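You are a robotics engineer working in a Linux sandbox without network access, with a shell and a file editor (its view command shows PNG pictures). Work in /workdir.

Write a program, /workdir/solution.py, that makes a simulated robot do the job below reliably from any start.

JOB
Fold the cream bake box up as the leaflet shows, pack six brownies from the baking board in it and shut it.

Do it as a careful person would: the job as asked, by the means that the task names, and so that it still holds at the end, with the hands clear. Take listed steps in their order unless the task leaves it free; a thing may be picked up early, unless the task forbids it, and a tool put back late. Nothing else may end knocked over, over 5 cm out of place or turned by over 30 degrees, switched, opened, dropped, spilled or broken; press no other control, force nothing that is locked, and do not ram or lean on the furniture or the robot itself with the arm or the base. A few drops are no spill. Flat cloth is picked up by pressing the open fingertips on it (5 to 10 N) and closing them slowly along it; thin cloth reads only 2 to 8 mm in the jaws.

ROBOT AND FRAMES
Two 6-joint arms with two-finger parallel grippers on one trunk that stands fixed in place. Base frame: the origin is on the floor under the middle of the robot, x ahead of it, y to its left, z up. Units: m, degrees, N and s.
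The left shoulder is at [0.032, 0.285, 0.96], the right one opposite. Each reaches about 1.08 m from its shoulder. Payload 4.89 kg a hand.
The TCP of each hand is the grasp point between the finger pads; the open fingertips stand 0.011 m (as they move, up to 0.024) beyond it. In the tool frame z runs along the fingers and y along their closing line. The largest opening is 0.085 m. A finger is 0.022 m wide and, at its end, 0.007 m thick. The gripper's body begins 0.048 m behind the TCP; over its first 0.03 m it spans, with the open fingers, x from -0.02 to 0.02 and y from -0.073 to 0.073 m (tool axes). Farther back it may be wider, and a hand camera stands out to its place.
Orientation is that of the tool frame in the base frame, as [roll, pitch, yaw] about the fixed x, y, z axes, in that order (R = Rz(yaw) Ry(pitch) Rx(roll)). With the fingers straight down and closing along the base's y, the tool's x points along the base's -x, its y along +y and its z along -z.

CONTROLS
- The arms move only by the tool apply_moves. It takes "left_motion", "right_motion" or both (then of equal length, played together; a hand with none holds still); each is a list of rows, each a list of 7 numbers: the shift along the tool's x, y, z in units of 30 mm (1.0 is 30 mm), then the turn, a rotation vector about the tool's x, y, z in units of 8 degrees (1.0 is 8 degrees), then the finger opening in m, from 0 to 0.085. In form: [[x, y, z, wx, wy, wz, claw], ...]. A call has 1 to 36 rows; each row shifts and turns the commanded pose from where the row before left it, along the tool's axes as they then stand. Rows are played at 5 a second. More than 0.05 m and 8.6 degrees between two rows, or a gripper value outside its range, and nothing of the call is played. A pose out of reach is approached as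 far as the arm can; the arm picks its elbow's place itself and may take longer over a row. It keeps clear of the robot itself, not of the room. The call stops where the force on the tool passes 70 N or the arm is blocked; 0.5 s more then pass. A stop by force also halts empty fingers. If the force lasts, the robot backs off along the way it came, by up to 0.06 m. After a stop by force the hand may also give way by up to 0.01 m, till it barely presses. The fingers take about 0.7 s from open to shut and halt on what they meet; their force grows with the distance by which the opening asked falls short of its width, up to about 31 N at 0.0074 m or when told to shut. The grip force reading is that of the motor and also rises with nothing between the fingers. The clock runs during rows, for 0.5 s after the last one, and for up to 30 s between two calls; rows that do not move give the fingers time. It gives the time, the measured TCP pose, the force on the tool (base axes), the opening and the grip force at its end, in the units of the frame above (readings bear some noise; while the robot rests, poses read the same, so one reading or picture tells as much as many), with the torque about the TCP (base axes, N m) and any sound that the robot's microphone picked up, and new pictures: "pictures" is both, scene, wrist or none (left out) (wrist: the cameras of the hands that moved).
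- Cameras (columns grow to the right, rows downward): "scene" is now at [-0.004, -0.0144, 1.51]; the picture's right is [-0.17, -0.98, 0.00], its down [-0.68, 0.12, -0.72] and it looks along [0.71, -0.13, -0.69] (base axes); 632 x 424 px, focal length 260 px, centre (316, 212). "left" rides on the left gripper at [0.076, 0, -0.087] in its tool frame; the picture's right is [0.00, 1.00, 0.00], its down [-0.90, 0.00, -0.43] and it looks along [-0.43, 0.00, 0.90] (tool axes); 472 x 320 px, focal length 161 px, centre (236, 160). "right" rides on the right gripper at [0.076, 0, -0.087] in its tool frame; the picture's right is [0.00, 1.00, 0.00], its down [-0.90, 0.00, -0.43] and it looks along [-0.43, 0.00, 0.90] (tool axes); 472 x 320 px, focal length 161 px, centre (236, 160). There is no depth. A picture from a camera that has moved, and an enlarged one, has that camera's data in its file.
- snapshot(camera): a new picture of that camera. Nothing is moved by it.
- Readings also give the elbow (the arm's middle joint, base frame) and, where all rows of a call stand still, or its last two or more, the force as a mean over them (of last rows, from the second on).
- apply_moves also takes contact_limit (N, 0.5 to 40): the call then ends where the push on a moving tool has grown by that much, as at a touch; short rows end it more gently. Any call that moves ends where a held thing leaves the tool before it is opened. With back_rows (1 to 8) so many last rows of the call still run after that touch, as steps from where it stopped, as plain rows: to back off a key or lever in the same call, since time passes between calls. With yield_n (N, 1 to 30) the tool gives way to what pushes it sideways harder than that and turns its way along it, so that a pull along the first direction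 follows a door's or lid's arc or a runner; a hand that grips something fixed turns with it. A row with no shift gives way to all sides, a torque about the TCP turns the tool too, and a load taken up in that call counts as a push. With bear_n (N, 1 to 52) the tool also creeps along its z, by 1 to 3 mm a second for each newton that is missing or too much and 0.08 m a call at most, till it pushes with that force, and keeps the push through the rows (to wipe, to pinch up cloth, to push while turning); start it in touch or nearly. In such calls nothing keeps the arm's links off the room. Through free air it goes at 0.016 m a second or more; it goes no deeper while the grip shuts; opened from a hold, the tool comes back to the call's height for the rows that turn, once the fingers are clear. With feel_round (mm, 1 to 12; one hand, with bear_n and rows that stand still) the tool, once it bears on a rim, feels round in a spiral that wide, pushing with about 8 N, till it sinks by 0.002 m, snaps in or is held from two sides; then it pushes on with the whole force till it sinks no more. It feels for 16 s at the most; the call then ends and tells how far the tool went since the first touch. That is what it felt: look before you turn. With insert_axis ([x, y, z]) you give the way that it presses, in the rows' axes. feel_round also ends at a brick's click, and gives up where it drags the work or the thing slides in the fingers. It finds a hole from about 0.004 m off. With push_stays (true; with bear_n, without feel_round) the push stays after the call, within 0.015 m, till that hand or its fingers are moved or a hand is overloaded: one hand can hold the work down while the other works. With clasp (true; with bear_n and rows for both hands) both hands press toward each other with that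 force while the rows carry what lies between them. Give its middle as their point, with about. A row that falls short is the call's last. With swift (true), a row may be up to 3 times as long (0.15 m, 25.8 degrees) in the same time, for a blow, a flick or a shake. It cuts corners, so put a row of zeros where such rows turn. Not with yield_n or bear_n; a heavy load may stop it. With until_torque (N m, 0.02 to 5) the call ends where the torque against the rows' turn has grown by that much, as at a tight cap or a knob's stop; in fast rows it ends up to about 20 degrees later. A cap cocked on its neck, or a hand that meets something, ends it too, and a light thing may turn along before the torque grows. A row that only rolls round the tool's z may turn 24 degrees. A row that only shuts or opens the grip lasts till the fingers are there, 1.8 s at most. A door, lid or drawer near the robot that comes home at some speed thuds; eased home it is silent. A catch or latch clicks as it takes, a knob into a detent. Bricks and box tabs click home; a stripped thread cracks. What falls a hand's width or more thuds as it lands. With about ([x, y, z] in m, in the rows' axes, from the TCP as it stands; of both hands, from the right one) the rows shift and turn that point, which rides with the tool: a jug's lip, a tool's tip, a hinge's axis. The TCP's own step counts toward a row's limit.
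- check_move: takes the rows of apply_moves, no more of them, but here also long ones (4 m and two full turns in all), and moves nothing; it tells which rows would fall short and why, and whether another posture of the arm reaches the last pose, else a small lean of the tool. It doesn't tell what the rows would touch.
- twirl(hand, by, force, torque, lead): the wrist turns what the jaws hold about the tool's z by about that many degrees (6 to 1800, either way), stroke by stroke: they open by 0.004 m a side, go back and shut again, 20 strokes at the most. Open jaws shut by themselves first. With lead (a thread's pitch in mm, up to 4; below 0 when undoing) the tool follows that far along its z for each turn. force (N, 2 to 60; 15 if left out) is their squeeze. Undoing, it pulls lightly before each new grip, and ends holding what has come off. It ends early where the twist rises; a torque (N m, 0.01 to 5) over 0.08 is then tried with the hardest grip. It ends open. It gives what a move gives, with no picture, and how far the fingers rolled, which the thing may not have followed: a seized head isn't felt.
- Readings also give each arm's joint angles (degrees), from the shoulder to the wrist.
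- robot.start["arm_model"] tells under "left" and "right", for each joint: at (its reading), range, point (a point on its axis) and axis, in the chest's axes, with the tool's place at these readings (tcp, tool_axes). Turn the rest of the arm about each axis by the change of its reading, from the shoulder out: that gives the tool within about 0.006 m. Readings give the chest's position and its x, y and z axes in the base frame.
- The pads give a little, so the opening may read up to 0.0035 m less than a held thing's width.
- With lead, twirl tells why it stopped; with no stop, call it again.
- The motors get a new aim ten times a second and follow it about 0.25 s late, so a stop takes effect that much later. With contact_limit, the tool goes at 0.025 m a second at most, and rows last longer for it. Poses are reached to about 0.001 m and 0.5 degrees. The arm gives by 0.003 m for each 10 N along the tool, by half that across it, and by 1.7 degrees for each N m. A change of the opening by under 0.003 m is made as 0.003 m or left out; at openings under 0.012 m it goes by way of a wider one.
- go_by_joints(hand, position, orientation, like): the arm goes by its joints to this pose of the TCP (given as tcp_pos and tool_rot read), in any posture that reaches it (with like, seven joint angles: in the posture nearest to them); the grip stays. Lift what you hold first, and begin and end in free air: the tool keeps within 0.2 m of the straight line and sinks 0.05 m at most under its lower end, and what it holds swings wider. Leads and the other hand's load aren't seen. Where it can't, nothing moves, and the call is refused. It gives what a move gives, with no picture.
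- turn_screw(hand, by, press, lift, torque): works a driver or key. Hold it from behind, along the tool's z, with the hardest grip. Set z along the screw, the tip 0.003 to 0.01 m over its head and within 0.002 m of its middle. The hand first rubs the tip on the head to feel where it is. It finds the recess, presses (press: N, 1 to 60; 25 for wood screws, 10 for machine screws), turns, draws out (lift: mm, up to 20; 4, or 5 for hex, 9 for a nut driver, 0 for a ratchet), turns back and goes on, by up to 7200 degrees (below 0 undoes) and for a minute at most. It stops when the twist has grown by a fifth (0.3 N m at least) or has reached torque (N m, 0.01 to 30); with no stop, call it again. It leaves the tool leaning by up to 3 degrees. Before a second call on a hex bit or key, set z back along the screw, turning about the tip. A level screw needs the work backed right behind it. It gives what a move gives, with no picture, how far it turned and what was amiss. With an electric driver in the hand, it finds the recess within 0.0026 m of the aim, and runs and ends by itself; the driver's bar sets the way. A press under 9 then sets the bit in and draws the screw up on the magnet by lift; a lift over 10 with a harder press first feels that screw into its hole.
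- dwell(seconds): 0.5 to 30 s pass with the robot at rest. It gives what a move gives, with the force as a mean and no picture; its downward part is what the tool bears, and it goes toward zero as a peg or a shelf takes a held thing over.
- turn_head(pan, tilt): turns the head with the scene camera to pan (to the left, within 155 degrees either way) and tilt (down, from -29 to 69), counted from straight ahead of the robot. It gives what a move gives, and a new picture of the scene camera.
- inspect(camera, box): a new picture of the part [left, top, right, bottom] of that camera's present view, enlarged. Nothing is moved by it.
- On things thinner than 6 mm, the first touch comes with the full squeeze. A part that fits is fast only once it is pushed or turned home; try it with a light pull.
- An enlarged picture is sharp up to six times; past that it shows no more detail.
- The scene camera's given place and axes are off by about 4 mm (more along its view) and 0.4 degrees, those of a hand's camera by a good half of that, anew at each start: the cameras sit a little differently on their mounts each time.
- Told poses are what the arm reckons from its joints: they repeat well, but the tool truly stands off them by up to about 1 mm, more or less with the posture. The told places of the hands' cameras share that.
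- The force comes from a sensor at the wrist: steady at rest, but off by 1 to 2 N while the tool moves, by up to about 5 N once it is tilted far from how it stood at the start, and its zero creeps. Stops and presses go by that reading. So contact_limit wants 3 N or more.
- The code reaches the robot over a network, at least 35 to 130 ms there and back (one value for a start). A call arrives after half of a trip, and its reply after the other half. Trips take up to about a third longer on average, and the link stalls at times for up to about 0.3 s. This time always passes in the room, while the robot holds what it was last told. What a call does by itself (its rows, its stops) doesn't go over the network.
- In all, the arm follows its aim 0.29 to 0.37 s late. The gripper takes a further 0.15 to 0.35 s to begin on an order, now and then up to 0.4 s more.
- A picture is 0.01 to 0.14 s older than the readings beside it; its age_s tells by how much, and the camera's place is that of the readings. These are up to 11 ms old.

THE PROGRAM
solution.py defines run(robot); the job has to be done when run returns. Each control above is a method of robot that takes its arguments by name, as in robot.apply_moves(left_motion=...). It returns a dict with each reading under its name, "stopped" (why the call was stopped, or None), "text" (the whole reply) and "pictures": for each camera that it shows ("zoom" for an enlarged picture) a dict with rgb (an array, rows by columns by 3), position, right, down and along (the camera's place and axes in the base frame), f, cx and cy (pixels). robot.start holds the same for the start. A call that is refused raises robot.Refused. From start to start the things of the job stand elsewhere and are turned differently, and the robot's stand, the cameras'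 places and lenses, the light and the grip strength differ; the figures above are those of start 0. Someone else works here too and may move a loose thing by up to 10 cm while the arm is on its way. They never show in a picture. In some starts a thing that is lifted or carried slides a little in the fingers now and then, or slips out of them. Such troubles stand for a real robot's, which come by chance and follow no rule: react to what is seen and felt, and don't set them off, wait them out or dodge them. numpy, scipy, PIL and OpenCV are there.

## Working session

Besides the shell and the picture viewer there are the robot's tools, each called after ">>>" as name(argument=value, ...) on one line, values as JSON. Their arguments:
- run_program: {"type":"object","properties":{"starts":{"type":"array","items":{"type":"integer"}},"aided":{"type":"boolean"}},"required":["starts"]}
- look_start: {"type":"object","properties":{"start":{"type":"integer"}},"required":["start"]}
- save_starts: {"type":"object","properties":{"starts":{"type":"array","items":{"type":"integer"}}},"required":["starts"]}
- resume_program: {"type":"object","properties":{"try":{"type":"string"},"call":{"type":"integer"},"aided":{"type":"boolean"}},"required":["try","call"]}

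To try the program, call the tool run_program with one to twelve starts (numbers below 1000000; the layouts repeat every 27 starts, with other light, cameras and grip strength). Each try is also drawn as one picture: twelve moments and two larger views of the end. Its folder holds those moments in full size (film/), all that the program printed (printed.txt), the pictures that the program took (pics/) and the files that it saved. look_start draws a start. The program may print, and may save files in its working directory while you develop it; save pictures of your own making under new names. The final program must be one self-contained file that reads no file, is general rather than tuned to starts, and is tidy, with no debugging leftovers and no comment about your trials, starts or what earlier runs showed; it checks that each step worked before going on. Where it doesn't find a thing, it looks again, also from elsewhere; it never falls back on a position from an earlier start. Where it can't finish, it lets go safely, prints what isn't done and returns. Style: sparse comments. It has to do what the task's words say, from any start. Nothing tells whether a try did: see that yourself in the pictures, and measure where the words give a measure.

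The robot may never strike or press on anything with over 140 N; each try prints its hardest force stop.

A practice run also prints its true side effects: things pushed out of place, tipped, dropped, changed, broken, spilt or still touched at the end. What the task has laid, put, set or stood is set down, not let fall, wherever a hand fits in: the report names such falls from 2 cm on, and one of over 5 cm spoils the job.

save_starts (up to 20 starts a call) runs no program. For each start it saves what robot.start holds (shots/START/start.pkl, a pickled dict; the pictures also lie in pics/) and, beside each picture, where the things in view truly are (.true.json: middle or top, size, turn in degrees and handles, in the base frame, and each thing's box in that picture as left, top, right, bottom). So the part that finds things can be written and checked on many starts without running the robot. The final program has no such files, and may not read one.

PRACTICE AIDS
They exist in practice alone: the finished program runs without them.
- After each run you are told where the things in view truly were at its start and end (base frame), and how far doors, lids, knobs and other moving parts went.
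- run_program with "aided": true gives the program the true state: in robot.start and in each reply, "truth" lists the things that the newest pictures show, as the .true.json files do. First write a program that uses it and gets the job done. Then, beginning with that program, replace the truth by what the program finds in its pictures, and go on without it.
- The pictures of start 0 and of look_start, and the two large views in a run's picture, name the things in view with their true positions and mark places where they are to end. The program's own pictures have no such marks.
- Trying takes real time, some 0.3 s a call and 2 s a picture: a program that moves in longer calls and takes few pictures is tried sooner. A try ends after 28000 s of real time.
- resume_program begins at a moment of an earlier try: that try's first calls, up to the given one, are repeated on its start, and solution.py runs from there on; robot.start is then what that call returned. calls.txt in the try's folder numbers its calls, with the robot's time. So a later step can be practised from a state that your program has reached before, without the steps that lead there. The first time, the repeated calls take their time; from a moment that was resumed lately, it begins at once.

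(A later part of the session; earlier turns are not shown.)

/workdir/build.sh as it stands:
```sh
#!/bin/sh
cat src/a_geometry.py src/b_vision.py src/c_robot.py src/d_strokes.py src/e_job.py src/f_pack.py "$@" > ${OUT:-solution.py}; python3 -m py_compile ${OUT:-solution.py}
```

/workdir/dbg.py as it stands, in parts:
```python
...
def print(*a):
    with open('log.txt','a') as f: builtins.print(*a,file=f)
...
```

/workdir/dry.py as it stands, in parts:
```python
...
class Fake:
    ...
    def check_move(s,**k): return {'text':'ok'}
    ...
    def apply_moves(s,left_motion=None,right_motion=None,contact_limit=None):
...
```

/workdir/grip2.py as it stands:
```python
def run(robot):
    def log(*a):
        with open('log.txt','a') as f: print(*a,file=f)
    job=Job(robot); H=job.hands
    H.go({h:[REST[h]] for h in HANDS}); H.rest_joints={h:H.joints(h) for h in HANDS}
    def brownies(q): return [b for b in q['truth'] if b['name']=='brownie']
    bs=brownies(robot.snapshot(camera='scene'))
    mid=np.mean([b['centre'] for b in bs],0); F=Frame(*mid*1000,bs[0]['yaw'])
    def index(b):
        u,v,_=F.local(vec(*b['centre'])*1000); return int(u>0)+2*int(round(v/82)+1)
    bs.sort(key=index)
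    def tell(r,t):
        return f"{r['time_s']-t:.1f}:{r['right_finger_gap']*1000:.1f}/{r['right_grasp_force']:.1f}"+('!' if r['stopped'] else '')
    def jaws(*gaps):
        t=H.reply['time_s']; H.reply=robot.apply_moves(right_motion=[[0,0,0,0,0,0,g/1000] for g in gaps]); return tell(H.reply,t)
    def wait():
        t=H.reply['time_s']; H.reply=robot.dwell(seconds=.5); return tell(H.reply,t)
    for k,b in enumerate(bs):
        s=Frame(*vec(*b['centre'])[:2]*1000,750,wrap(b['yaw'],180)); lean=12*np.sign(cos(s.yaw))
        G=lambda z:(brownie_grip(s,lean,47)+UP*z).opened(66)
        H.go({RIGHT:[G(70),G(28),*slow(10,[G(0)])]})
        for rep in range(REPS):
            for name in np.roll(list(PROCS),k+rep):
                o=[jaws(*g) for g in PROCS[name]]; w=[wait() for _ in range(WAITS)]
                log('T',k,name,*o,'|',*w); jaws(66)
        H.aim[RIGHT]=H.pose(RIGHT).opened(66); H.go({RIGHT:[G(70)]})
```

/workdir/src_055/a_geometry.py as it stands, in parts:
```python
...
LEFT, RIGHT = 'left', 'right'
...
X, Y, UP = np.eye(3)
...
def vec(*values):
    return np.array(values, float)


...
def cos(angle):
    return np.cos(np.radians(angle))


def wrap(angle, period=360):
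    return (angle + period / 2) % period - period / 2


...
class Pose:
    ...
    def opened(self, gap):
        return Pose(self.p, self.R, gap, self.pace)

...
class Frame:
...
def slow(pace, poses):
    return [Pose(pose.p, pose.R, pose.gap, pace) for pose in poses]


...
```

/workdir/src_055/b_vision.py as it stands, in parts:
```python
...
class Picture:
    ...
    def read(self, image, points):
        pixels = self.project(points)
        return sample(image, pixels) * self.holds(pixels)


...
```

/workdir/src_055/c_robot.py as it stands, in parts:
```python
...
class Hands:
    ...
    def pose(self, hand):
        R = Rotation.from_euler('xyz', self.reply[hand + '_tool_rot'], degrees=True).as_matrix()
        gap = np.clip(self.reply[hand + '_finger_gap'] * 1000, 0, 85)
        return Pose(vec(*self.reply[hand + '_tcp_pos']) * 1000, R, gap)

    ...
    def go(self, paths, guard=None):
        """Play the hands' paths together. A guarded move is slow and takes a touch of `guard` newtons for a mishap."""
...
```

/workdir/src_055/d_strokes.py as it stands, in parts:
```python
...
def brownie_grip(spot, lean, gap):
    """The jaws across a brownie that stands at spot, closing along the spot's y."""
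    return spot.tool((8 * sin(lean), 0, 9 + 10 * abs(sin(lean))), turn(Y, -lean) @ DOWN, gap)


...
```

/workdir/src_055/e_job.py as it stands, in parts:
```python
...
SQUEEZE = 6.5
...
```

>>> run_program(starts=[105,108,120], aided=true)

```text
start 105: the program ran to its end; ended at 444 s after 350 calls; force stops 0; side effects: bake brownie5 broken; picture: runs/060_start105/film.png
truly, at the start (base frame, m): cream bake box middle [0.845, 0.084, 0.741], turned -10.0 degrees; brownie middle [0.834, -0.331, 0.761], turned -24.0 degrees; cream bake box inside top [0.845, 0.086, 0.743], turned -10.0 degrees; brownie middle [0.869, -0.255, 0.761], turned -25.0 degrees; brownie middle [0.904, -0.362, 0.761], turned -27.0 degrees; brownie middle [0.8, -0.406, 0.761], turned -25.0 degrees; brownie middle [0.869, -0.438, 0.761], turned -29.0 degrees; brownie middle [0.938, -0.287, 0.761], turned -21.0 degrees; cream bake box left side middle [0.734, 0.103, 0.741], turned to 0.0 degrees (shut 90.0, open 0.0); cream bake box left front ear middle [0.715, -0.013, 0.741], turned to -0.0 degrees (shut 90.0, open 0.0); cream bake box left back ear middle [0.754, 0.218, 0.741], turned to 0.0 degrees (shut 90.0, open 0.0); cream bake box front wall middle [0.825, -0.032, 0.741], turned to -0.0 degrees (shut 90.0, open 0.0); cream bake box wall top middle [0.821, -0.06, 0.741], turned to -0.0 degrees (shut 90.0, open 0.0); cream bake box inner wall middle [0.816, -0.088, 0.741], turned to 0.0 degrees (shut 90.0, open 0.0); cream bake box back wall middle [0.864, 0.2, 0.741], turned to -0.0 degrees (shut 90.0, open 0.0); cream bake box left lid wing middle [0.783, 0.33, 0.741], turned to 0.0 degrees (shut 90.0, open 0.0)
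truly, at the end (base frame, m): cream bake box middle [0.845, 0.084, 0.741], turned -10.0 degrees; brownie middle [0.836, -0.331, 0.761], turned -24.0 degrees; cream bake box inside top [0.845, 0.086, 0.743], turned -10.0 degrees; brownie middle [0.871, -0.256, 0.761], turned -25.0 degrees; brownie middle [0.905, -0.363, 0.761], turned -27.0 degrees; brownie middle [0.802, -0.407, 0.761], turned -25.0 degrees; brownie middle [0.871, -0.439, 0.761], turned -29.0 degrees; brownie middle [0.939, -0.288, 0.761], turned -21.0 degrees; baking board middle [0.869, -0.347, 0.745], turned -25.0 degrees; cream bake box inner wall middle [0.816, -0.088, 0.741], turned to 0.0 degrees (shut 90.0, open 0.0); cream bake box right front ear middle [0.936, -0.051, 0.741], turned to -0.0 degrees (shut 90.0, open 0.0); cream bake box wall top middle [0.821, -0.06, 0.741], turned to -0.0 degrees (shut 90.0, open 0.0); cream bake box front wall middle [0.825, -0.032, 0.741], turned to -0.0 degrees (shut 90.0, open 0.0); cream bake box left front ear middle [0.715, -0.013, 0.741], turned to -0.0 degrees (shut 90.0, open 0.0); cream bake box right side middle [0.955, 0.065, 0.741], turned to 0.0 degrees (shut 90.0, open 0.0); leaflet middle [1.22, 0.019, 0.873], turned -83.0 degrees
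truly, parts that move: cream bake box left side turns from 90 (shut) to 0 (open) degrees: 0 at the start, 0 to 0 on the way, 0 at the end; cream bake box left front ear turns from 90 (shut) to 0 (open) degrees: -0 at the start, -0 to -0 on the way, -0 at the end; cream bake box left back ear turns from 90 (shut) to 0 (open) degrees: 0 at the start, 0 to 0 on the way, 0 at the end; cream bake box front wall turns from 90 (shut) to 0 (open) degrees: -0 at the start, -0 to -0 on the way, -0 at the end; cream bake box wall top turns from 90 (shut) to 0 (open) degrees: -0 at the start, -0 to -0 on the way, -0 at the end; cream bake box inner wall turns from 90 (shut) to 0 (open) degrees: 0 at the start, 0 to 0 on the way, 0 at the end; cream bake box back wall turns from 90 (shut) to 0 (open) degrees: -0 at the start, -0 to -0 on the way, -0 at the end; cream bake box left lid wing turns from 90 (shut) to 0 (open) degrees: 0 at the start, 0 to 0 on the way, 0 at the end

start 108: the program ran to its end; ended at 474 s after 350 calls; force stops 0; side effects: none; picture: runs/060_start108/film.png
truly, at the start (base frame, m): cream bake box middle [0.768, 0.037, 0.741], turned 31.0 degrees; brownie middle [0.967, -0.33, 0.761], turned -132.0 degrees; cream bake box inside top [0.767, 0.038, 0.743], turned 31.0 degrees; brownie middle [0.855, -0.33, 0.761], turned -134.0 degrees; brownie middle [0.845, -0.218, 0.761], turned -132.0 degrees; brownie middle [0.794, -0.274, 0.761], turned -137.0 degrees; brownie middle [0.906, -0.274, 0.761], turned -132.0 degrees; brownie middle [0.916, -0.386, 0.761], turned -129.0 degrees; cream bake box left lid wing middle [0.562, 0.184, 0.741], turned to 0.0 degrees (shut 90.0, open 0.0); cream bake box left back ear middle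 [0.612, 0.08, 0.741], turned to 0.0 degrees (shut 90.0, open 0.0); cream bake box lid middle [0.651, 0.234, 0.741], turned to -0.0 degrees (shut 90.0, open 0.0); cream bake box back wall middle [0.708, 0.138, 0.741], turned to -0.0 degrees (shut 90.0, open 0.0); cream bake box left side middle [0.672, -0.021, 0.741], turned to 0.0 degrees (shut 90.0, open 0.0); cream bake box lid flap middle [0.596, 0.326, 0.741], turned to 0.0 degrees (shut 90.0, open 0.0); cream bake box right lid wing middle [0.737, 0.289, 0.741], turned to 0.0 degrees (shut 90.0, open 0.0); cream bake box right back ear middle [0.805, 0.194, 0.741], turned to 0.0 degrees (shut 90.0, open 0.0)
truly, at the end (base frame, m): cream bake box middle [0.768, 0.037, 0.741], turned 31.0 degrees; brownie middle [0.827, -0.238, 0.761], turned -127.0 degrees; cream bake box inside top [0.767, 0.038, 0.743], turned 31.0 degrees; brownie middle [0.858, -0.327, 0.761], turned -134.0 degrees; brownie middle [0.795, -0.273, 0.761], turned -137.0 degrees; brownie middle [0.908, -0.271, 0.761], turned -132.0 degrees; brownie middle [0.92, -0.384, 0.761], turned -129.0 degrees; brownie middle [0.97, -0.327, 0.761], turned -132.0 degrees; baking board middle [0.881, -0.301, 0.745], turned -132.0 degrees; cream bake box inner wall middle [0.858, -0.113, 0.741], turned to -0.0 degrees (shut 90.0, open 0.0); cream bake box wall top middle [0.843, -0.089, 0.741], turned to -0.0 degrees (shut 90.0, open 0.0); cream bake box left front ear middle [0.732, -0.122, 0.741], turned to -0.0 degrees (shut 90.0, open 0.0); cream bake box front wall middle [0.828, -0.064, 0.741], turned to -0.0 degrees (shut 90.0, open 0.0); cream bake box lid flap middle [0.596, 0.326, 0.741], turned to 0.0 degrees (shut 90.0, open 0.0); cream bake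 box right front ear middle [0.925, -0.007, 0.741], turned to -0.0 degrees (shut 90.0, open 0.0)
truly, parts that move: cream bake box left lid wing turns from 90 (shut) to 0 (open) degrees: 0 at the start, 0 to 0 on the way, 0 at the end; cream bake box left back ear turns from 90 (shut) to 0 (open) degrees: 0 at the start, 0 to 0 on the way, 0 at the end; cream bake box lid turns from 90 (shut) to 0 (open) degrees: -0 at the start, -0 to -0 on the way, -0 at the end; cream bake box back wall turns from 90 (shut) to 0 (open) degrees: -0 at the start, -0 to -0 on the way, -0 at the end; cream bake box left side turns from 90 (shut) to 0 (open) degrees: 0 at the start, 0 to 0 on the way, 0 at the end; cream bake box lid flap turns from 90 (shut) to 0 (open) degrees: 0 at the start, 0 to 0 on the way, 0 at the end; cream bake box right lid wing turns from 90 (shut) to 0 (open) degrees: 0 at the start, 0 to 0 on the way, 0 at the end; cream bake box right back ear turns from 90 (shut) to 0 (open) degrees: 0 at the start, 0 to 0 on the way, 0 at the end

start 120: the program ran to its end; ended at 440 s after 350 calls; force stops 0; side effects: none; picture: runs/060_start120/film.png
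truly, at the start (base frame, m): cream bake box middle [0.865, 0.316, 0.741], turned 24.0 degrees; brownie middle [0.89, -0.079, 0.761], turned -38.0 degrees; cream bake box inside top [0.864, 0.318, 0.743], turned 24.0 degrees; brownie middle [0.779, -0.092, 0.761], turned -41.0 degrees; brownie middle [0.724, -0.155, 0.761], turned -41.0 degrees; brownie middle [0.836, -0.141, 0.761], turned -43.0 degrees; brownie middle [0.833, -0.029, 0.761], turned -41.0 degrees; brownie middle [0.782, -0.204, 0.761], turned -45.0 degrees; baking board middle [0.807, -0.117, 0.745], turned -41.0 degrees; cream bake box left side middle [0.762, 0.271, 0.741], turned to 0.0 degrees (shut 90.0, open 0.0); cream bake box left back ear middle [0.715, 0.378, 0.741], turned to 0.0 degrees (shut 90.0, open 0.0); cream bake box left front ear middle [0.81, 0.164, 0.741], turned to -0.0 degrees (shut 90.0, open 0.0)
truly, at the end (base frame, m): cream bake box middle [0.865, 0.316, 0.741], turned 24.0 degrees; brownie middle [0.892, -0.08, 0.761], turned -38.0 degrees; cream bake box inside top [0.864, 0.318, 0.743], turned 24.0 degrees; brownie middle [0.78, -0.093, 0.761], turned -41.0 degrees; brownie middle [0.725, -0.157, 0.761], turned -41.0 degrees; brownie middle [0.837, -0.142, 0.761], turned -43.0 degrees; brownie middle [0.834, -0.029, 0.761], turned -41.0 degrees; brownie middle [0.783, -0.205, 0.761], turned -45.0 degrees; baking board middle [0.807, -0.117, 0.745], turned -41.0 degrees; cream bake box inner wall middle [0.935, 0.157, 0.741], turned to 0.0 degrees (shut 90.0, open 0.0); cream bake box left front ear middle [0.81, 0.164, 0.741], turned to -0.0 degrees (shut 90.0, open 0.0); cream bake box wall top middle [0.924, 0.183, 0.741], turned to -0.0 degrees (shut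 90.0, open 0.0); cream bake box front wall middle [0.912, 0.209, 0.741], turned to -0.0 degrees (shut 90.0, open 0.0); cream bake box left lid wing middle [0.677, 0.488, 0.741], turned to 0.0 degrees (shut 90.0, open 0.0); cream bake box lid flap middle [0.729, 0.624, 0.741], turned to 0.0 degrees (shut 90.0, open 0.0); cream bake box right front ear middle [1.015, 0.254, 0.741], turned to -0.0 degrees (shut 90.0, open 0.0)
truly, parts that move: cream bake box left side turns from 90 (shut) to 0 (open) degrees: 0 at the start, 0 to 0 on the way, 0 at the end; cream bake box left back ear turns from 90 (shut) to 0 (open) degrees: 0 at the start, 0 to 0 on the way, 0 at the end; cream bake box left front ear turns from 90 (shut) to 0 (open) degrees: -0 at the start, -0 to -0 on the way, -0 at the end; cream bake box left lid wing turns from 90 (shut) to 0 (open) degrees: 0 at the start, 0 to 0 on the way, 0 at the end; cream bake box lid flap turns from 90 (shut) to 0 (open) degrees: 0 at the start, 0 to 0 on the way, 0 at the end; cream bake box lid turns from 90 (shut) to 0 (open) degrees: 0 at the start, 0 to 0 on the way, 0 at the end; cream bake box back wall turns from 90 (shut) to 0 (open) degrees: -0 at the start, -0 to -0 on the way, -0 at the end; cream bake box right lid wing turns from 90 (shut) to 0 (open) degrees: 0 at the start, 0 to 0 on the way, 0 at the end
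```

```bash
cd /workdir; cp final_055.py solution.py; d=$(ls -d runs/*_start108 | tail -1); grep ^T $d/log.txt | sort -k3,3 -s | cut -c3-
```

```text
0 one47 1.3:49.5/2.5 | 1.1:49.5/2.5 1.1:49.5/2.7
0 one47 1.3:47.3/0.0 | 1.1:47.3/0.0 1.1:47.3/0.0
1 one47 1.4:48.4/0.9 | 1.1:48.4/2.1 1.0:48.4/1.7
1 one47 1.5:47.5/1.7 | 1.1:47.5/1.3 1.1:47.5/1.6
2 one47 2.0:48.8/1.4! | 1.1:48.4/1.8 1.1:48.4/1.6
2 one47 1.6:48.4/1.3 | 1.2:48.4/1.1 1.0:48.4/1.4
3 one47 2.2:48.8/1.7! | 1.0:48.8/1.4 1.1:48.8/1.8
3 one47 2.0:48.8/1.3! | 1.1:48.8/2.2 1.1:48.8/1.6
4 one47 1.3:48.4/2.1 | 1.1:48.4/1.6 1.1:48.4/2.1
4 one47 1.6:48.0/1.7 | 1.1:48.0/2.1 1.0:48.0/1.9
5 one47 1.4:48.4/2.2 | 1.1:48.4/1.8 1.2:48.4/1.8
5 one47 1.4:48.0/1.9 | 1.1:48.0/1.7 1.0:48.0/2.1
0 one49 1.3:50.4/2.3 | 1.1:50.4/2.5 1.1:49.9/1.1
0 one49 1.6:49.3/0.1 | 1.1:49.3/0.1 1.1:49.3/0.1
1 one49 2.0:49.9/0.1! | 1.2:50.4/0.2 1.0:50.4/0.3
1 one49 1.9:49.9/0.1! | 1.1:50.4/0.5 1.1:49.9/0.2
2 one49 1.4:49.5/1.5 | 1.0:49.5/1.0 1.1:49.9/1.5
2 one49 1.4:49.5/1.0 | 1.1:49.5/0.9 1.1:49.5/1.2
3 one49 1.4:49.9/1.3 | 1.1:49.9/1.3 1.1:49.9/0.9
3 one49 1.3:49.5/1.7 | 1.1:49.3/1.6 1.1:49.3/1.4
4 one49 1.6:49.9/1.5 | 1.0:49.9/1.0 1.1:49.9/1.6
4 one49 2.0:49.9/0.0! | 1.1:50.4/0.7 1.1:50.4/0.7
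5 one49 1.6:49.3/1.3 | 1.0:49.5/0.9 1.1:49.5/1.2
5 one49 1.4:49.9/0.9 | 1.1:49.9/1.4 1.1:49.9/1.0
0 t51_47 1.3:51.3/0.8 1.8:50.8/4.2! | 1.1:57.2/0.5 1.1:48.0/2.7
0 t51_47 1.3:51.3/0.0 1.7:47.3/0.1 | 1.0:47.3/0.1 1.1:47.3/0.1
1 t51_47 1.3:51.3/0.0 1.6:48.0/1.6 | 1.1:48.0/2.1 1.1:48.0/1.3
1 t51_47 1.3:51.3/0.1 1.7:47.3/1.7 | 1.1:47.3/2.2 1.0:47.3/2.1
2 t51_47 1.4:51.3/1.0 1.7:48.4/1.5! | 1.1:48.4/1.0 1.1:48.4/1.4
2 t51_47 1.4:51.3/0.0 1.6:48.0/1.1 | 1.0:48.4/1.9 1.2:48.4/1.8
3 t51_47 1.4:51.9/0.8 1.8:53.2/1.8! | 1.1:48.4/2.0 1.1:48.4/1.6
3 t51_47 1.3:51.9/0.4 1.3:57.6/0.1! | 1.1:43.6/11.8 1.1:48.8/1.8
4 t51_47 1.3:51.7/0.6 1.9:48.8/1.4! | 1.1:49.9/3.7 1.1:48.8/0.9
4 t51_47 1.3:51.7/0.0 1.6:48.8/1.5! | 1.1:48.4/1.6 1.1:48.4/1.2
5 t51_47 1.3:51.9/0.5 2.0:53.7/1.8! | 1.1:48.4/2.1 1.1:48.4/1.7
5 t51_47 1.3:51.7/1.0 1.4:46.9/2.3 | 1.1:46.9/3.2 1.1:46.9/3.3
0 t52_46 1.3:52.4/0.1 2.0:46.4/0.1! | 1.1:46.4/0.1 1.1:46.4/0.0
0 t52_46 1.3:52.4/0.0 1.1:46.4/0.0 | 1.1:46.4/0.0 1.1:46.4/0.1
1 t52_46 1.8:51.9/0.0 1.9:48.0/5.3! | 1.1:46.9/2.9 1.1:46.9/2.9
1 t52_46 1.4:51.7/0.1 1.3:46.9/2.3 | 1.1:46.9/2.6 1.1:46.9/1.8
2 t52_46 1.3:51.9/0.0 1.4:47.3/3.1 | 1.1:47.3/2.5 1.1:47.3/2.2
2 t52_46 1.6:52.4/0.0 2.1:47.3/5.5! | 1.0:50.8/1.6 1.1:48.4/0.0
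3 t52_46 1.8:51.9/0.2 2.0:46.4/3.1 | 1.1:46.4/3.4 1.1:46.4/3.3
3 t52_46 1.3:51.9/0.0 1.8:46.0/3.5 | 1.1:46.0/4.1 1.1:46.0/4.1
4 t52_46 1.3:52.4/0.1 2.3:47.5/5.8! | 1.1:46.9/3.1 1.1:46.9/2.4
4 t52_46 1.4:51.9/0.1 1.3:47.3/2.4 | 1.1:47.3/2.7 1.1:47.3/2.5
5 t52_46 1.3:52.4/0.0 2.0:47.5/5.4! | 1.1:46.4/4.2 1.1:46.4/2.9
5 t52_46 1.4:51.9/0.0 1.9:49.3/1.2! | 1.1:42.0/7.2 1.1:46.9/3.0
0 t54_50_46 1.4:53.7/0.7 1.6:50.4/0.8 1.8:48.8/0.3 | 1.1:46.9/0.0 1.0:41.6/10.8
0 t54_50_46 1.3:53.9/0.0 1.2:49.9/0.1 1.3:46.0/0.1 | 1.1:46.0/0.1 1.1:46.0/0.1
1 t54_50_46 1.5:53.9/0.1 1.6:50.8/1.4 1.8:47.5/1.4! | 1.1:56.1/0.0 1.1:46.9/2.4
1 t54_50_46 1.3:53.7/0.1 1.6:50.4/0.4 1.5:49.3/7.0! | 1.1:46.9/2.3 1.1:46.9/2.4
2 t54_50_46 1.3:54.3/0.2 1.8:50.8/0.1! 1.6:47.5/6.2! | 1.1:48.0/2.7 1.1:55.7/0.7
2 t54_50_46 1.3:53.9/0.0 1.6:50.8/0.8 1.8:48.0/5.4! | 1.1:46.9/2.4 1.1:46.9/1.9
3 t54_50_46 1.4:54.3/0.1 1.8:50.4/0.0! 1.6:49.9/0.8! | 1.1:55.2/0.0 1.1:45.1/17.1
3 t54_50_46 1.4:53.7/0.0 1.6:50.4/1.3 2.0:47.3/2.4 | 1.1:47.3/2.4 1.1:47.3/2.4
4 t54_50_46 1.6:54.3/0.1 1.5:49.5/1.1 2.3:53.2/1.8! | 1.0:42.0/11.5 1.1:46.9/3.1
4 t54_50_46 1.6:54.3/0.0 1.9:50.4/0.1! 1.7:45.1/4.6 | 1.1:45.1/4.7 1.1:45.1/4.8
5 t54_50_46 1.4:54.3/0.1 2.0:50.8/0.0! 1.8:48.0/3.0! | 1.0:52.4/1.8 1.1:49.5/0.2
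5 t54_50_46 1.4:53.7/0.1 1.6:50.4/0.9 2.2:48.0/1.9! | 1.1:55.2/0.1 1.1:46.4/7.4
0 two47 1.7:47.3/0.7 | 1.1:47.3/0.2 1.1:47.3/0.1
0 two47 1.5:47.3/0.0 | 1.1:47.3/0.1 1.1:47.3/0.1
1 two47 1.5:48.0/1.4 | 1.1:48.0/1.2 1.1:48.0/1.4
1 two47 2.2:48.4/1.2! | 1.0:48.4/2.0 1.1:48.4/1.2
2 two47 1.6:48.4/1.4 | 1.1:48.4/1.4 1.1:48.4/1.9
2 two47 1.5:48.0/1.5 | 1.1:48.4/2.2 1.1:48.4/1.8
3 two47 1.7:47.5/2.7 | 1.1:47.5/2.8 1.1:47.5/2.2
3 two47 2.0:48.8/1.6! | 1.1:48.8/1.2 1.1:48.8/1.7
4 two47 1.8:48.4/1.6 | 1.1:48.4/1.4 1.1:48.4/1.7
4 two47 1.5:48.0/1.8 | 1.1:48.0/1.8 1.1:48.0/1.5
5 two47 2.1:48.8/1.6! | 1.1:48.8/1.5 1.1:48.8/1.8
5 two47 1.7:47.5/1.8 | 1.1:47.5/2.7 1.1:47.5/2.6
```

```bash
cd /workdir; for s in 105 120; do echo == $s; grep ^T runs/060_start$s/log.txt | sort -k3,3 -s | cut -c3- | sed -E 's/ 1\.[012]:/ /g' | awk '{k=$2; $2=""; if(k!=p)printf "\n%s:",k; p=k; printf " [%s]",$0}' | grep -v t54 | tr -s ' '; done
```

```text
== 105

one47: [0 1.3:47.6/2.3 | 47.6/2.8 47.6/2.2] [0 1.3:46.7/2.1 | 46.7/1.7 46.7/2.1] [1 47.3/3.3 | 47.3/3.4 47.3/3.7] [1 1.5:47.9/1.5 | 47.9/1.5 47.9/1.7] [2 1.4:47.6/1.2 | 47.6/2.0 47.6/1.6] [2 47.9/0.9 | 47.9/1.2 47.9/1.5] [3 1.3:46.7/2.3 | 47.3/3.2 47.3/3.1] [3 1.4:46.7/2.3 | 47.3/1.8 47.3/2.1] [4 1.3:46.4/3.1 | 46.4/3.4 46.4/3.7] [4 47.9/1.4 | 47.9/0.8 47.9/1.2] [5 1.4:48.5/0.8 | 48.5/0.8 48.5/1.2] [5 47.6/1.0 | 47.6/0.5 47.6/1.0]
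one49: [0 1.4:48.8/1.9 | 48.8/2.3 48.8/1.8] [0 50.0/0.0 | 50.0/0.1 50.0/0.0] [1 50.0/0.9 | 50.0/1.0 50.0/1.2] [1 1.4:47.9/1.9 | 47.9/1.2 47.9/1.1] [2 1.3:50.0/0.6 | 50.0/0.8 50.0/1.2] [2 1.3:50.0/1.0 | 50.0/0.1 50.0/1.2] [3 1.4:48.5/1.7 | 48.5/1.5 48.5/1.9] [3 1.5:49.6/0.8 | 49.6/1.3 49.6/0.9] [4 1.3:49.1/1.5 | 49.1/1.7 49.1/1.6] [4 1.3:50.0/0.8 | 49.6/1.2 49.6/1.1] [5 1.7:49.6/0.9 | 50.0/1.5 50.0/1.6] [5 50.0/0.2 | 50.0/0.0 50.0/0.1]
t51_47: [0 51.7/0.0 1.8:48.5/2.2! | 47.9/1.7 47.9/2.0] [0 1.5:50.8/0.0 1.4:47.3/2.0 | 47.3/1.6 47.3/1.5] [1 1.7:51.2/0.8 1.8:47.9/2.4! | 47.9/2.1 47.9/1.8] [1 1.5:50.8/0.0 1.6:47.3/2.5 | 47.3/2.0 47.3/2.4] [2 51.2/0.0 1.5:47.3/1.4 | 47.3/1.7 47.3/2.2] [2 51.2/0.0 1.6:47.6/1.5 | 47.6/2.1 47.6/1.0] [3 51.2/0.1 1.3:46.4/3.9 | 46.4/3.9 46.4/3.8] [3 1.3:50.8/0.9 1.8:48.5/2.0! | 47.9/1.9 47.9/2.2] [4 1.7:51.7/1.1 46.4/4.2 | 1.3:46.4/3.7 46.4/3.4] [4 1.3:51.2/1.2 1.8:47.9/1.4! | 47.9/1.4 47.9/1.2] [5 51.2/0.7 1.3:47.3/2.8 | 47.3/3.0 47.3/3.0] [5 1.3:50.8/0.2 1.4:48.5/1.1 | 47.9/0.0 48.5/0.6]
t52_46: [0 52.4/0.0 1.9:46.7/2.0! | 46.4/1.7 46.4/1.7] [0 1.3:52.4/0.1 1.4:46.1/1.8 | 46.1/2.0 46.1/2.3] [1 1.3:52.4/0.1 1.8:46.1/4.2 | 46.1/4.6 46.1/4.2] [1 1.3:52.0/0.1 2.0:46.7/2.0 | 46.4/2.7 46.4/2.8] [2 52.4/0.1 2.0:47.3/2.1! | 46.7/1.7 46.7/1.2] [2 1.3:52.0/0.1 1.4:46.7/3.2 | 46.7/2.0 46.7/2.5] [3 52.0/0.1 1.7:44.0/6.5 | 44.0/6.6 44.0/6.3] [3 1.3:52.4/0.1 1.7:47.3/2.6! | 46.7/1.4 46.7/2.2] [4 52.0/0.1 1.3:47.3/3.0 | 47.3/3.3 47.3/3.1] [4 1.3:52.0/0.1 1.3:46.7/1.9 | 46.7/2.8 46.7/2.5] [5 1.5:52.9/0.2 46.1/1.8 | 46.1/1.7 46.1/1.5] [5 1.4:52.4/0.2 1.5:46.1/1.5 | 46.1/1.6 46.1/1.3]
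two47: [0 1.5:47.9/2.5 | 47.9/2.5 47.9/2.6] [0 1.5:47.9/1.0 | 47.9/1.8 47.9/1.2] [1 1.7:46.7/3.7 | 46.7/3.1 46.7/3.6] [1 1.6:47.3/2.3 | 47.3/2.3 47.3/2.3] [2 1.6:47.9/2.1 | 47.9/2.1 47.9/1.7] [2 1.8:46.7/2.0 | 46.7/2.1 46.7/2.7] [3 2.0:48.5/2.5! | 47.9/2.1 47.9/1.5] [3 1.7:46.7/2.4 | 46.7/2.1 46.7/2.5] [4 1.4:47.9/2.5 | 47.9/2.3 47.9/1.7] [4 1.7:47.6/2.9 | 47.6/3.1 47.6/2.7] [5 1.5:47.6/2.4 | 47.6/2.5 47.6/3.1] [5 1.5:47.9/1.4 | 47.9/1.6 47.9/0.2]
== 120

one47: [0 48.0/1.8 | 48.0/1.9 48.0/2.1] [0 1.3:48.0/1.6 | 48.0/1.3 48.0/1.4] [1 48.0/1.5 | 48.0/1.2 48.0/1.2] [1 2.0:48.8/0.0! | 49.2/0.9 45.2/1.7] [2 1.4:47.6/0.9 | 47.6/1.3 47.6/1.3] [2 1.5:47.2/1.3 | 47.2/1.4 47.2/1.8] [3 1.5:48.4/0.5 | 48.4/0.8 48.4/0.7] [3 1.8:48.0/0.0! | 48.0/0.4 48.4/0.8] [4 48.0/0.9 | 48.0/1.1 48.0/1.3] [4 48.0/1.1 | 47.6/1.4 47.6/1.4] [5 1.3:48.0/1.1 | 48.0/2.0 48.0/1.6] [5 1.4:46.0/2.8 | 46.0/3.4 46.0/3.1]
one49: [0 1.5:49.6/1.1 | 50.0/0.6 49.6/1.3] [0 1.3:49.6/1.1 | 49.6/0.4 49.6/0.2] [1 1.3:49.6/0.3 | 49.6/0.1 49.6/0.0] [1 1.3:50.0/0.2 | 50.0/0.0 50.0/0.0] [2 49.6/1.0 | 49.6/0.8 49.6/0.7] [2 1.4:49.2/0.5 | 49.2/0.5 49.6/0.6] [3 49.6/0.1 | 49.6/0.1 49.6/0.0] [3 49.6/0.1 | 49.6/0.1 49.6/0.1] [4 49.6/1.1 | 49.6/1.3 49.6/1.4] [4 1.4:50.0/0.1 | 50.0/0.1 50.0/0.0] [5 48.8/1.8 | 48.8/1.9 48.8/1.5] [5 48.0/1.5 | 48.0/1.7 48.0/1.8]
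t51_47: [0 1.3:51.2/1.1 46.4/3.6 | 46.4/3.3 46.4/3.9] [0 1.3:51.6/0.1 1.4:46.7/2.0 | 46.7/2.5 46.7/2.1] [1 50.8/0.0 1.4:46.4/1.3 | 46.4/2.1 46.4/2.5] [1 1.5:51.2/0.1 1.4:46.0/1.8 | 46.4/2.0 46.4/1.3] [2 1.3:51.6/0.1 1.4:46.7/1.8 | 46.7/1.3 46.7/1.8] [2 1.3:51.6/0.1 1.4:46.7/2.3 | 46.7/1.4 46.7/2.4] [3 51.6/1.2 1.9:48.0/1.8 | 48.0/2.4 48.0/1.8] [3 1.3:51.6/0.0 1.4:48.0/1.1 | 48.0/1.2 48.0/0.8] [4 1.3:52.0/0.9 46.4/4.0 | 46.4/4.1 46.4/3.8] [4 1.3:50.8/0.0 1.4:46.7/1.3 | 46.7/1.1 46.7/1.3] [5 52.0/0.4 1.5:48.8/1.4! | 48.4/1.2 48.4/1.8] [5 1.3:51.2/0.0 1.4:47.2/1.9 | 47.2/1.7 47.2/2.2]
t52_46: [0 1.3:52.0/0.1 46.4/3.3 | 46.4/3.4 46.4/3.3] [0 1.3:52.4/0.1 1.7:48.4/2.2! | 45.6/3.0 45.6/3.1] [1 1.4:52.4/0.1 1.6:46.7/2.2! | 46.4/1.6 46.4/1.5] [1 1.3:52.4/0.0 1.4:45.6/2.1 | 45.6/1.8 45.6/1.6] [2 1.3:52.4/0.1 2.0:46.7/1.9! | 46.4/1.9 46.4/1.6] [2 1.6:52.0/0.1 2.0:46.7/2.1! | 46.7/1.7 46.7/1.5] [3 1.3:52.4/0.0 1.9:46.4/1.5! | 46.4/1.1 46.4/1.7] [3 52.4/0.0 1.5:45.6/1.9 | 45.6/1.4 45.6/1.5] [4 52.4/0.0 1.5:45.6/2.2 | 45.6/2.0 45.6/2.4] [4 1.4:52.4/0.0 1.5:45.6/2.0 | 45.6/2.3 45.6/1.9] [5 52.4/0.1 2.1:45.6/3.5 | 45.6/3.4 45.6/3.9] [5 1.3:52.4/0.0 1.8:48.0/0.9! | 56.0/0.1 45.6/2.8]
two47: [0 1.6:47.6/2.2 | 47.6/2.7 47.6/2.8] [0 2.0:48.8/1.1! | 48.4/0.9 48.4/0.9] [1 1.6:46.7/1.2 | 46.7/1.3 46.7/1.3] [1 2.1:46.4/0.9 | 46.4/1.8 46.4/1.3] [2 1.6:47.2/1.1 | 47.2/1.6 47.2/1.5] [2 1.6:47.2/1.5 | 47.2/1.2 47.2/1.3] [3 1.8:47.6/0.3 | 48.0/1.2 47.6/0.9] [3 1.4:48.4/0.5 | 48.4/1.0 48.4/1.1] [4 1.7:46.4/1.4 | 46.4/1.6 46.7/2.0] [4 1.4:48.0/0.7 | 48.0/0.8 48.0/1.5] [5 1.7:46.4/3.6 | 46.4/3.3 46.4/3.5] [5 2.0:48.0/1.9! | 48.0/1.5 48.0/1.8]
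```

```bash
cd /workdir
python3 - <<'E'
s=open('grip2.py').read()
i=s.index("    for k,b in enumerate(bs):")
s=s[:i]+'''    def film(n):
        out=[]
        for _ in range(n):
            q=robot.snapshot(camera='right')
            out.append(f"{q['time_s']-t0:.1f}:{q['right_finger_gap']*1000:.1f}/{q['right_grasp_force']:.1f}" if 'right_finger_gap' in q else '.')
        return out
    log(list(robot.snapshot(camera='right')), list(robot.check_move(right_motion=[[0,0,0,0,0,0,.05]])))
    for k,b in enumerate(bs):
        s=Frame(*vec(*b['centre'])[:2]*1000,750,wrap(b['yaw'],180)); lean=12*np.sign(cos(s.yaw))
        G=lambda z:(brownie_grip(s,lean,47)+UP*z).opened(80)
        H.go({RIGHT:[G(70)]})
        if k==0:
            for g in (58,54,50,46,42,38):
                t0=H.reply['time_s']; log('C',jaws(g),film(1))
            jaws(80)
        H.go({RIGHT:[G(28),*slow(10,[G(0)])]})
        for rep in range(2):
            t0=H.reply['time_s']; H.reply=robot.apply_moves(right_motion=[[0,0,-.04,0,0,0,.0475]])
            log('T',k,tell(H.reply,t0),*film(18),wait()); H.reply=robot.apply_moves(right_motion=[[0,0,.04,0,0,0,.08]]*1+[[0,0,0,0,0,0,.08]]*3)
        H.aim[RIGHT]=H.pose(RIGHT).opened(80); H.go({RIGHT:[G(70)]})
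'''
open('grip3.py','w').write(s)
E
sh build.sh grip3.py
```

```text
(no output)
```

>>> run_program(starts=[108], aided=true)

```text
start 108: the program ran to its end; ended at 110 s after 287 calls; force stops 0; side effects: none; picture: runs/061_start108/film.png
truly, at the start (base frame, m): cream bake box middle [0.768, 0.037, 0.741], turned 31.0 degrees; brownie middle [0.967, -0.33, 0.761], turned -132.0 degrees; cream bake box inside top [0.767, 0.038, 0.743], turned 31.0 degrees; brownie middle [0.855, -0.33, 0.761], turned -134.0 degrees; brownie middle [0.845, -0.218, 0.761], turned -132.0 degrees; brownie middle [0.794, -0.274, 0.761], turned -137.0 degrees; brownie middle [0.906, -0.274, 0.761], turned -132.0 degrees; brownie middle [0.916, -0.386, 0.761], turned -129.0 degrees; cream bake box left lid wing middle [0.562, 0.184, 0.741], turned to 0.0 degrees (shut 90.0, open 0.0); cream bake box left back ear middle [0.612, 0.08, 0.741], turned to 0.0 degrees (shut 90.0, open 0.0); cream bake box lid middle [0.651, 0.234, 0.741], turned to -0.0 degrees (shut 90.0, open 0.0); cream bake box back wall middle [0.708, 0.138, 0.741], turned to -0.0 degrees (shut 90.0, open 0.0); cream bake box left side middle [0.672, -0.021, 0.741], turned to 0.0 degrees (shut 90.0, open 0.0); cream bake box lid flap middle [0.596, 0.326, 0.741], turned to 0.0 degrees (shut 90.0, open 0.0); cream bake box right lid wing middle [0.737, 0.289, 0.741], turned to 0.0 degrees (shut 90.0, open 0.0); cream bake box right back ear middle [0.805, 0.194, 0.741], turned to 0.0 degrees (shut 90.0, open 0.0)
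truly, at the end (base frame, m): cream bake box middle [0.768, 0.037, 0.741], turned 31.0 degrees; brownie middle [0.967, -0.329, 0.761], turned -132.0 degrees; cream bake box inside top [0.767, 0.038, 0.743], turned 31.0 degrees; brownie middle [0.856, -0.33, 0.761], turned -134.0 degrees; brownie middle [0.845, -0.218, 0.761], turned -132.0 degrees; brownie middle [0.793, -0.274, 0.761], turned -137.0 degrees; brownie middle [0.907, -0.274, 0.761], turned -132.0 degrees; brownie middle [0.917, -0.386, 0.761], turned -129.0 degrees; baking board middle [0.88, -0.302, 0.745], turned -132.0 degrees; cream bake box inner wall middle [0.858, -0.113, 0.741], turned to -0.0 degrees (shut 90.0, open 0.0); cream bake box wall top middle [0.843, -0.089, 0.741], turned to -0.0 degrees (shut 90.0, open 0.0); cream bake box left front ear middle [0.732, -0.122, 0.741], turned to -0.0 degrees (shut 90.0, open 0.0); cream bake box front wall middle [0.828, -0.064, 0.741], turned to -0.0 degrees (shut 90.0, open 0.0); cream bake box lid flap middle [0.596, 0.326, 0.741], turned to 0.0 degrees (shut 90.0, open 0.0); cream bake box right front ear middle [0.925, -0.007, 0.741], turned to -0.0 degrees (shut 90.0, open 0.0)
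truly, parts that move: cream bake box left lid wing turns from 90 (shut) to 0 (open) degrees: 0 at the start, 0 to 0 on the way, 0 at the end; cream bake box left back ear turns from 90 (shut) to 0 (open) degrees: 0 at the start, 0 to 0 on the way, 0 at the end; cream bake box lid turns from 90 (shut) to 0 (open) degrees: -0 at the start, -0 to -0 on the way, -0 at the end; cream bake box back wall turns from 90 (shut) to 0 (open) degrees: -0 at the start, -0 to -0 on the way, -0 at the end; cream bake box left side turns from 90 (shut) to 0 (open) degrees: 0 at the start, 0 to 0 on the way, 0 at the end; cream bake box lid flap turns from 90 (shut) to 0 (open) degrees: 0 at the start, 0 to 0 on the way, 0 at the end; cream bake box right lid wing turns from 90 (shut) to 0 (open) degrees: 0 at the start, 0 to 0 on the way, 0 at the end; cream bake box right back ear turns from 90 (shut) to 0 (open) degrees: 0 at the start, 0 to 0 on the way, 0 at the end
```

```bash
cd /workdir; cp final_055.py solution.py; d=$(ls -d runs/*_start108 | tail -1); cat $d/log.txt | cut -c1-420
```

```text
['stopped', 'text', 'taken', 'truth', 'pictures'] ['stopped', 'text', 'every row is in reach', 'truth', 'pictures']
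C 1.5:58.3/0.1 ['.']
C 1.3:54.3/0.0 ['.']
C 1.2:50.4/0.0 ['.']
C 1.3:46.4/0.1 ['.']
C 1.4:42.5/0.1 ['.']
C 1.4:38.5/0.0 ['.']
T 0 1.6:48.4/2.1 . . . . . . . . . . . . . . . . . . 2.8:48.4/1.8
T 0 1.6:48.4/2.2 . . . . . . . . . . . . . . . . . . 2.8:48.4/1.9
T 1 1.6:48.4/2.2 . . . . . . . . . . . . . . . . . . 2.8:48.4/2.1
T 1 1.6:48.4/1.3 . . . . . . . . . . . . . . . . . . 2.8:48.4/1.8
T 2 1.6:48.4/2.2 . . . . . . . . . . . . . . . . . . 2.7:48.4/2.0
T 2 1.6:48.4/2.0 . . . . . . . . . . . . . . . . . . 2.7:48.4/2.8
T 3 1.6:48.4/1.6 . . . . . . . . . . . . . . . . . . 2.8:48.4/2.6
T 3 1.6:48.4/1.7 . . . . . . . . . . . . . . . . . . 2.8:48.4/2.5
T 4 1.6:48.4/2.4 . . . . . . . . . . . . . . . . . . 2.8:48.4/1.6
T 4 1.5:48.4/1.9 . . . . . . . . . . . . . . . . . . 2.8:48.4/2.1
T 5 1.6:48.4/2.2 . . . . . . . . . . . . . . . . . . 2.8:48.4/2.0
T 5 1.6:48.4/2.0 . . . . . . . . . . . . . . . . . . 2.9:48.4/2.1
```

```bash
cd /workdir
python3 - <<'E'
s=open('grip2.py').read()
i=s.index("        for rep in range(REPS):")
s=s[:i]+'''        for rep in range(REPS):
            for j in np.roll(range(len(PROCS)),k+rep):
                wide,kind,to=PROCS[j]; jaws(wide,wide,wide)
                t0=H.reply['time_s']; dz=-.04*(kind!='pure')
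                H.reply=robot.apply_moves(right_motion=[[0,0,dz,0,0,0,to/1000]]+[[0,0,0,0,0,0,to/1000]]*(kind=='two'))
                log('T',k,f'{wide}{kind}{to}',tell(H.reply,t0),'|',wait())
                if dz and not H.reply['stopped']: H.reply=robot.apply_moves(right_motion=[[0,0,-dz,0,0,0,.066]])
        jaws(66); H.aim[RIGHT]=H.pose(RIGHT).opened(66); H.go({RIGHT:[G(70)]})
'''
open('grip4.py','w').write(s)
E
cat > /tmp/cfg.py <<'E'
PROCS=[(66,'pure',47.5),(66,'shift',47.5),(74,'shift',47.5),(80,'pure',47.5),(80,'shift',47.5),(80,'two',47.5)]
REPS=2
E
sh build.sh grip4.py /tmp/cfg.py
cat > gs.py <<'E'
import sys,glob,collections
for d in sorted(glob.glob(f'runs/{sys.argv[1]}_*')):
    T=collections.defaultdict(list)
    for l in open(d+'/log.txt'):
        w=l.split()
        if w[0]=='T':
            a=w[3].split(':'); g,f=a[1].rstrip('!').split('/'); g2,f2=w[-1].split(':')[1].rstrip('!').split('/')
            T[w[2]].append(g+('!' if '!' in l else '')+(f'(f{f})' if not .9<float(f)<4.5 else '')+(f'>{g2}' if abs(float(g2)-float(g))>.7 else ''))
    print(d[5:])
    for k in sorted(T): print(' ',k,' '.join(T[k]))
E
```

```text
(no output)
```

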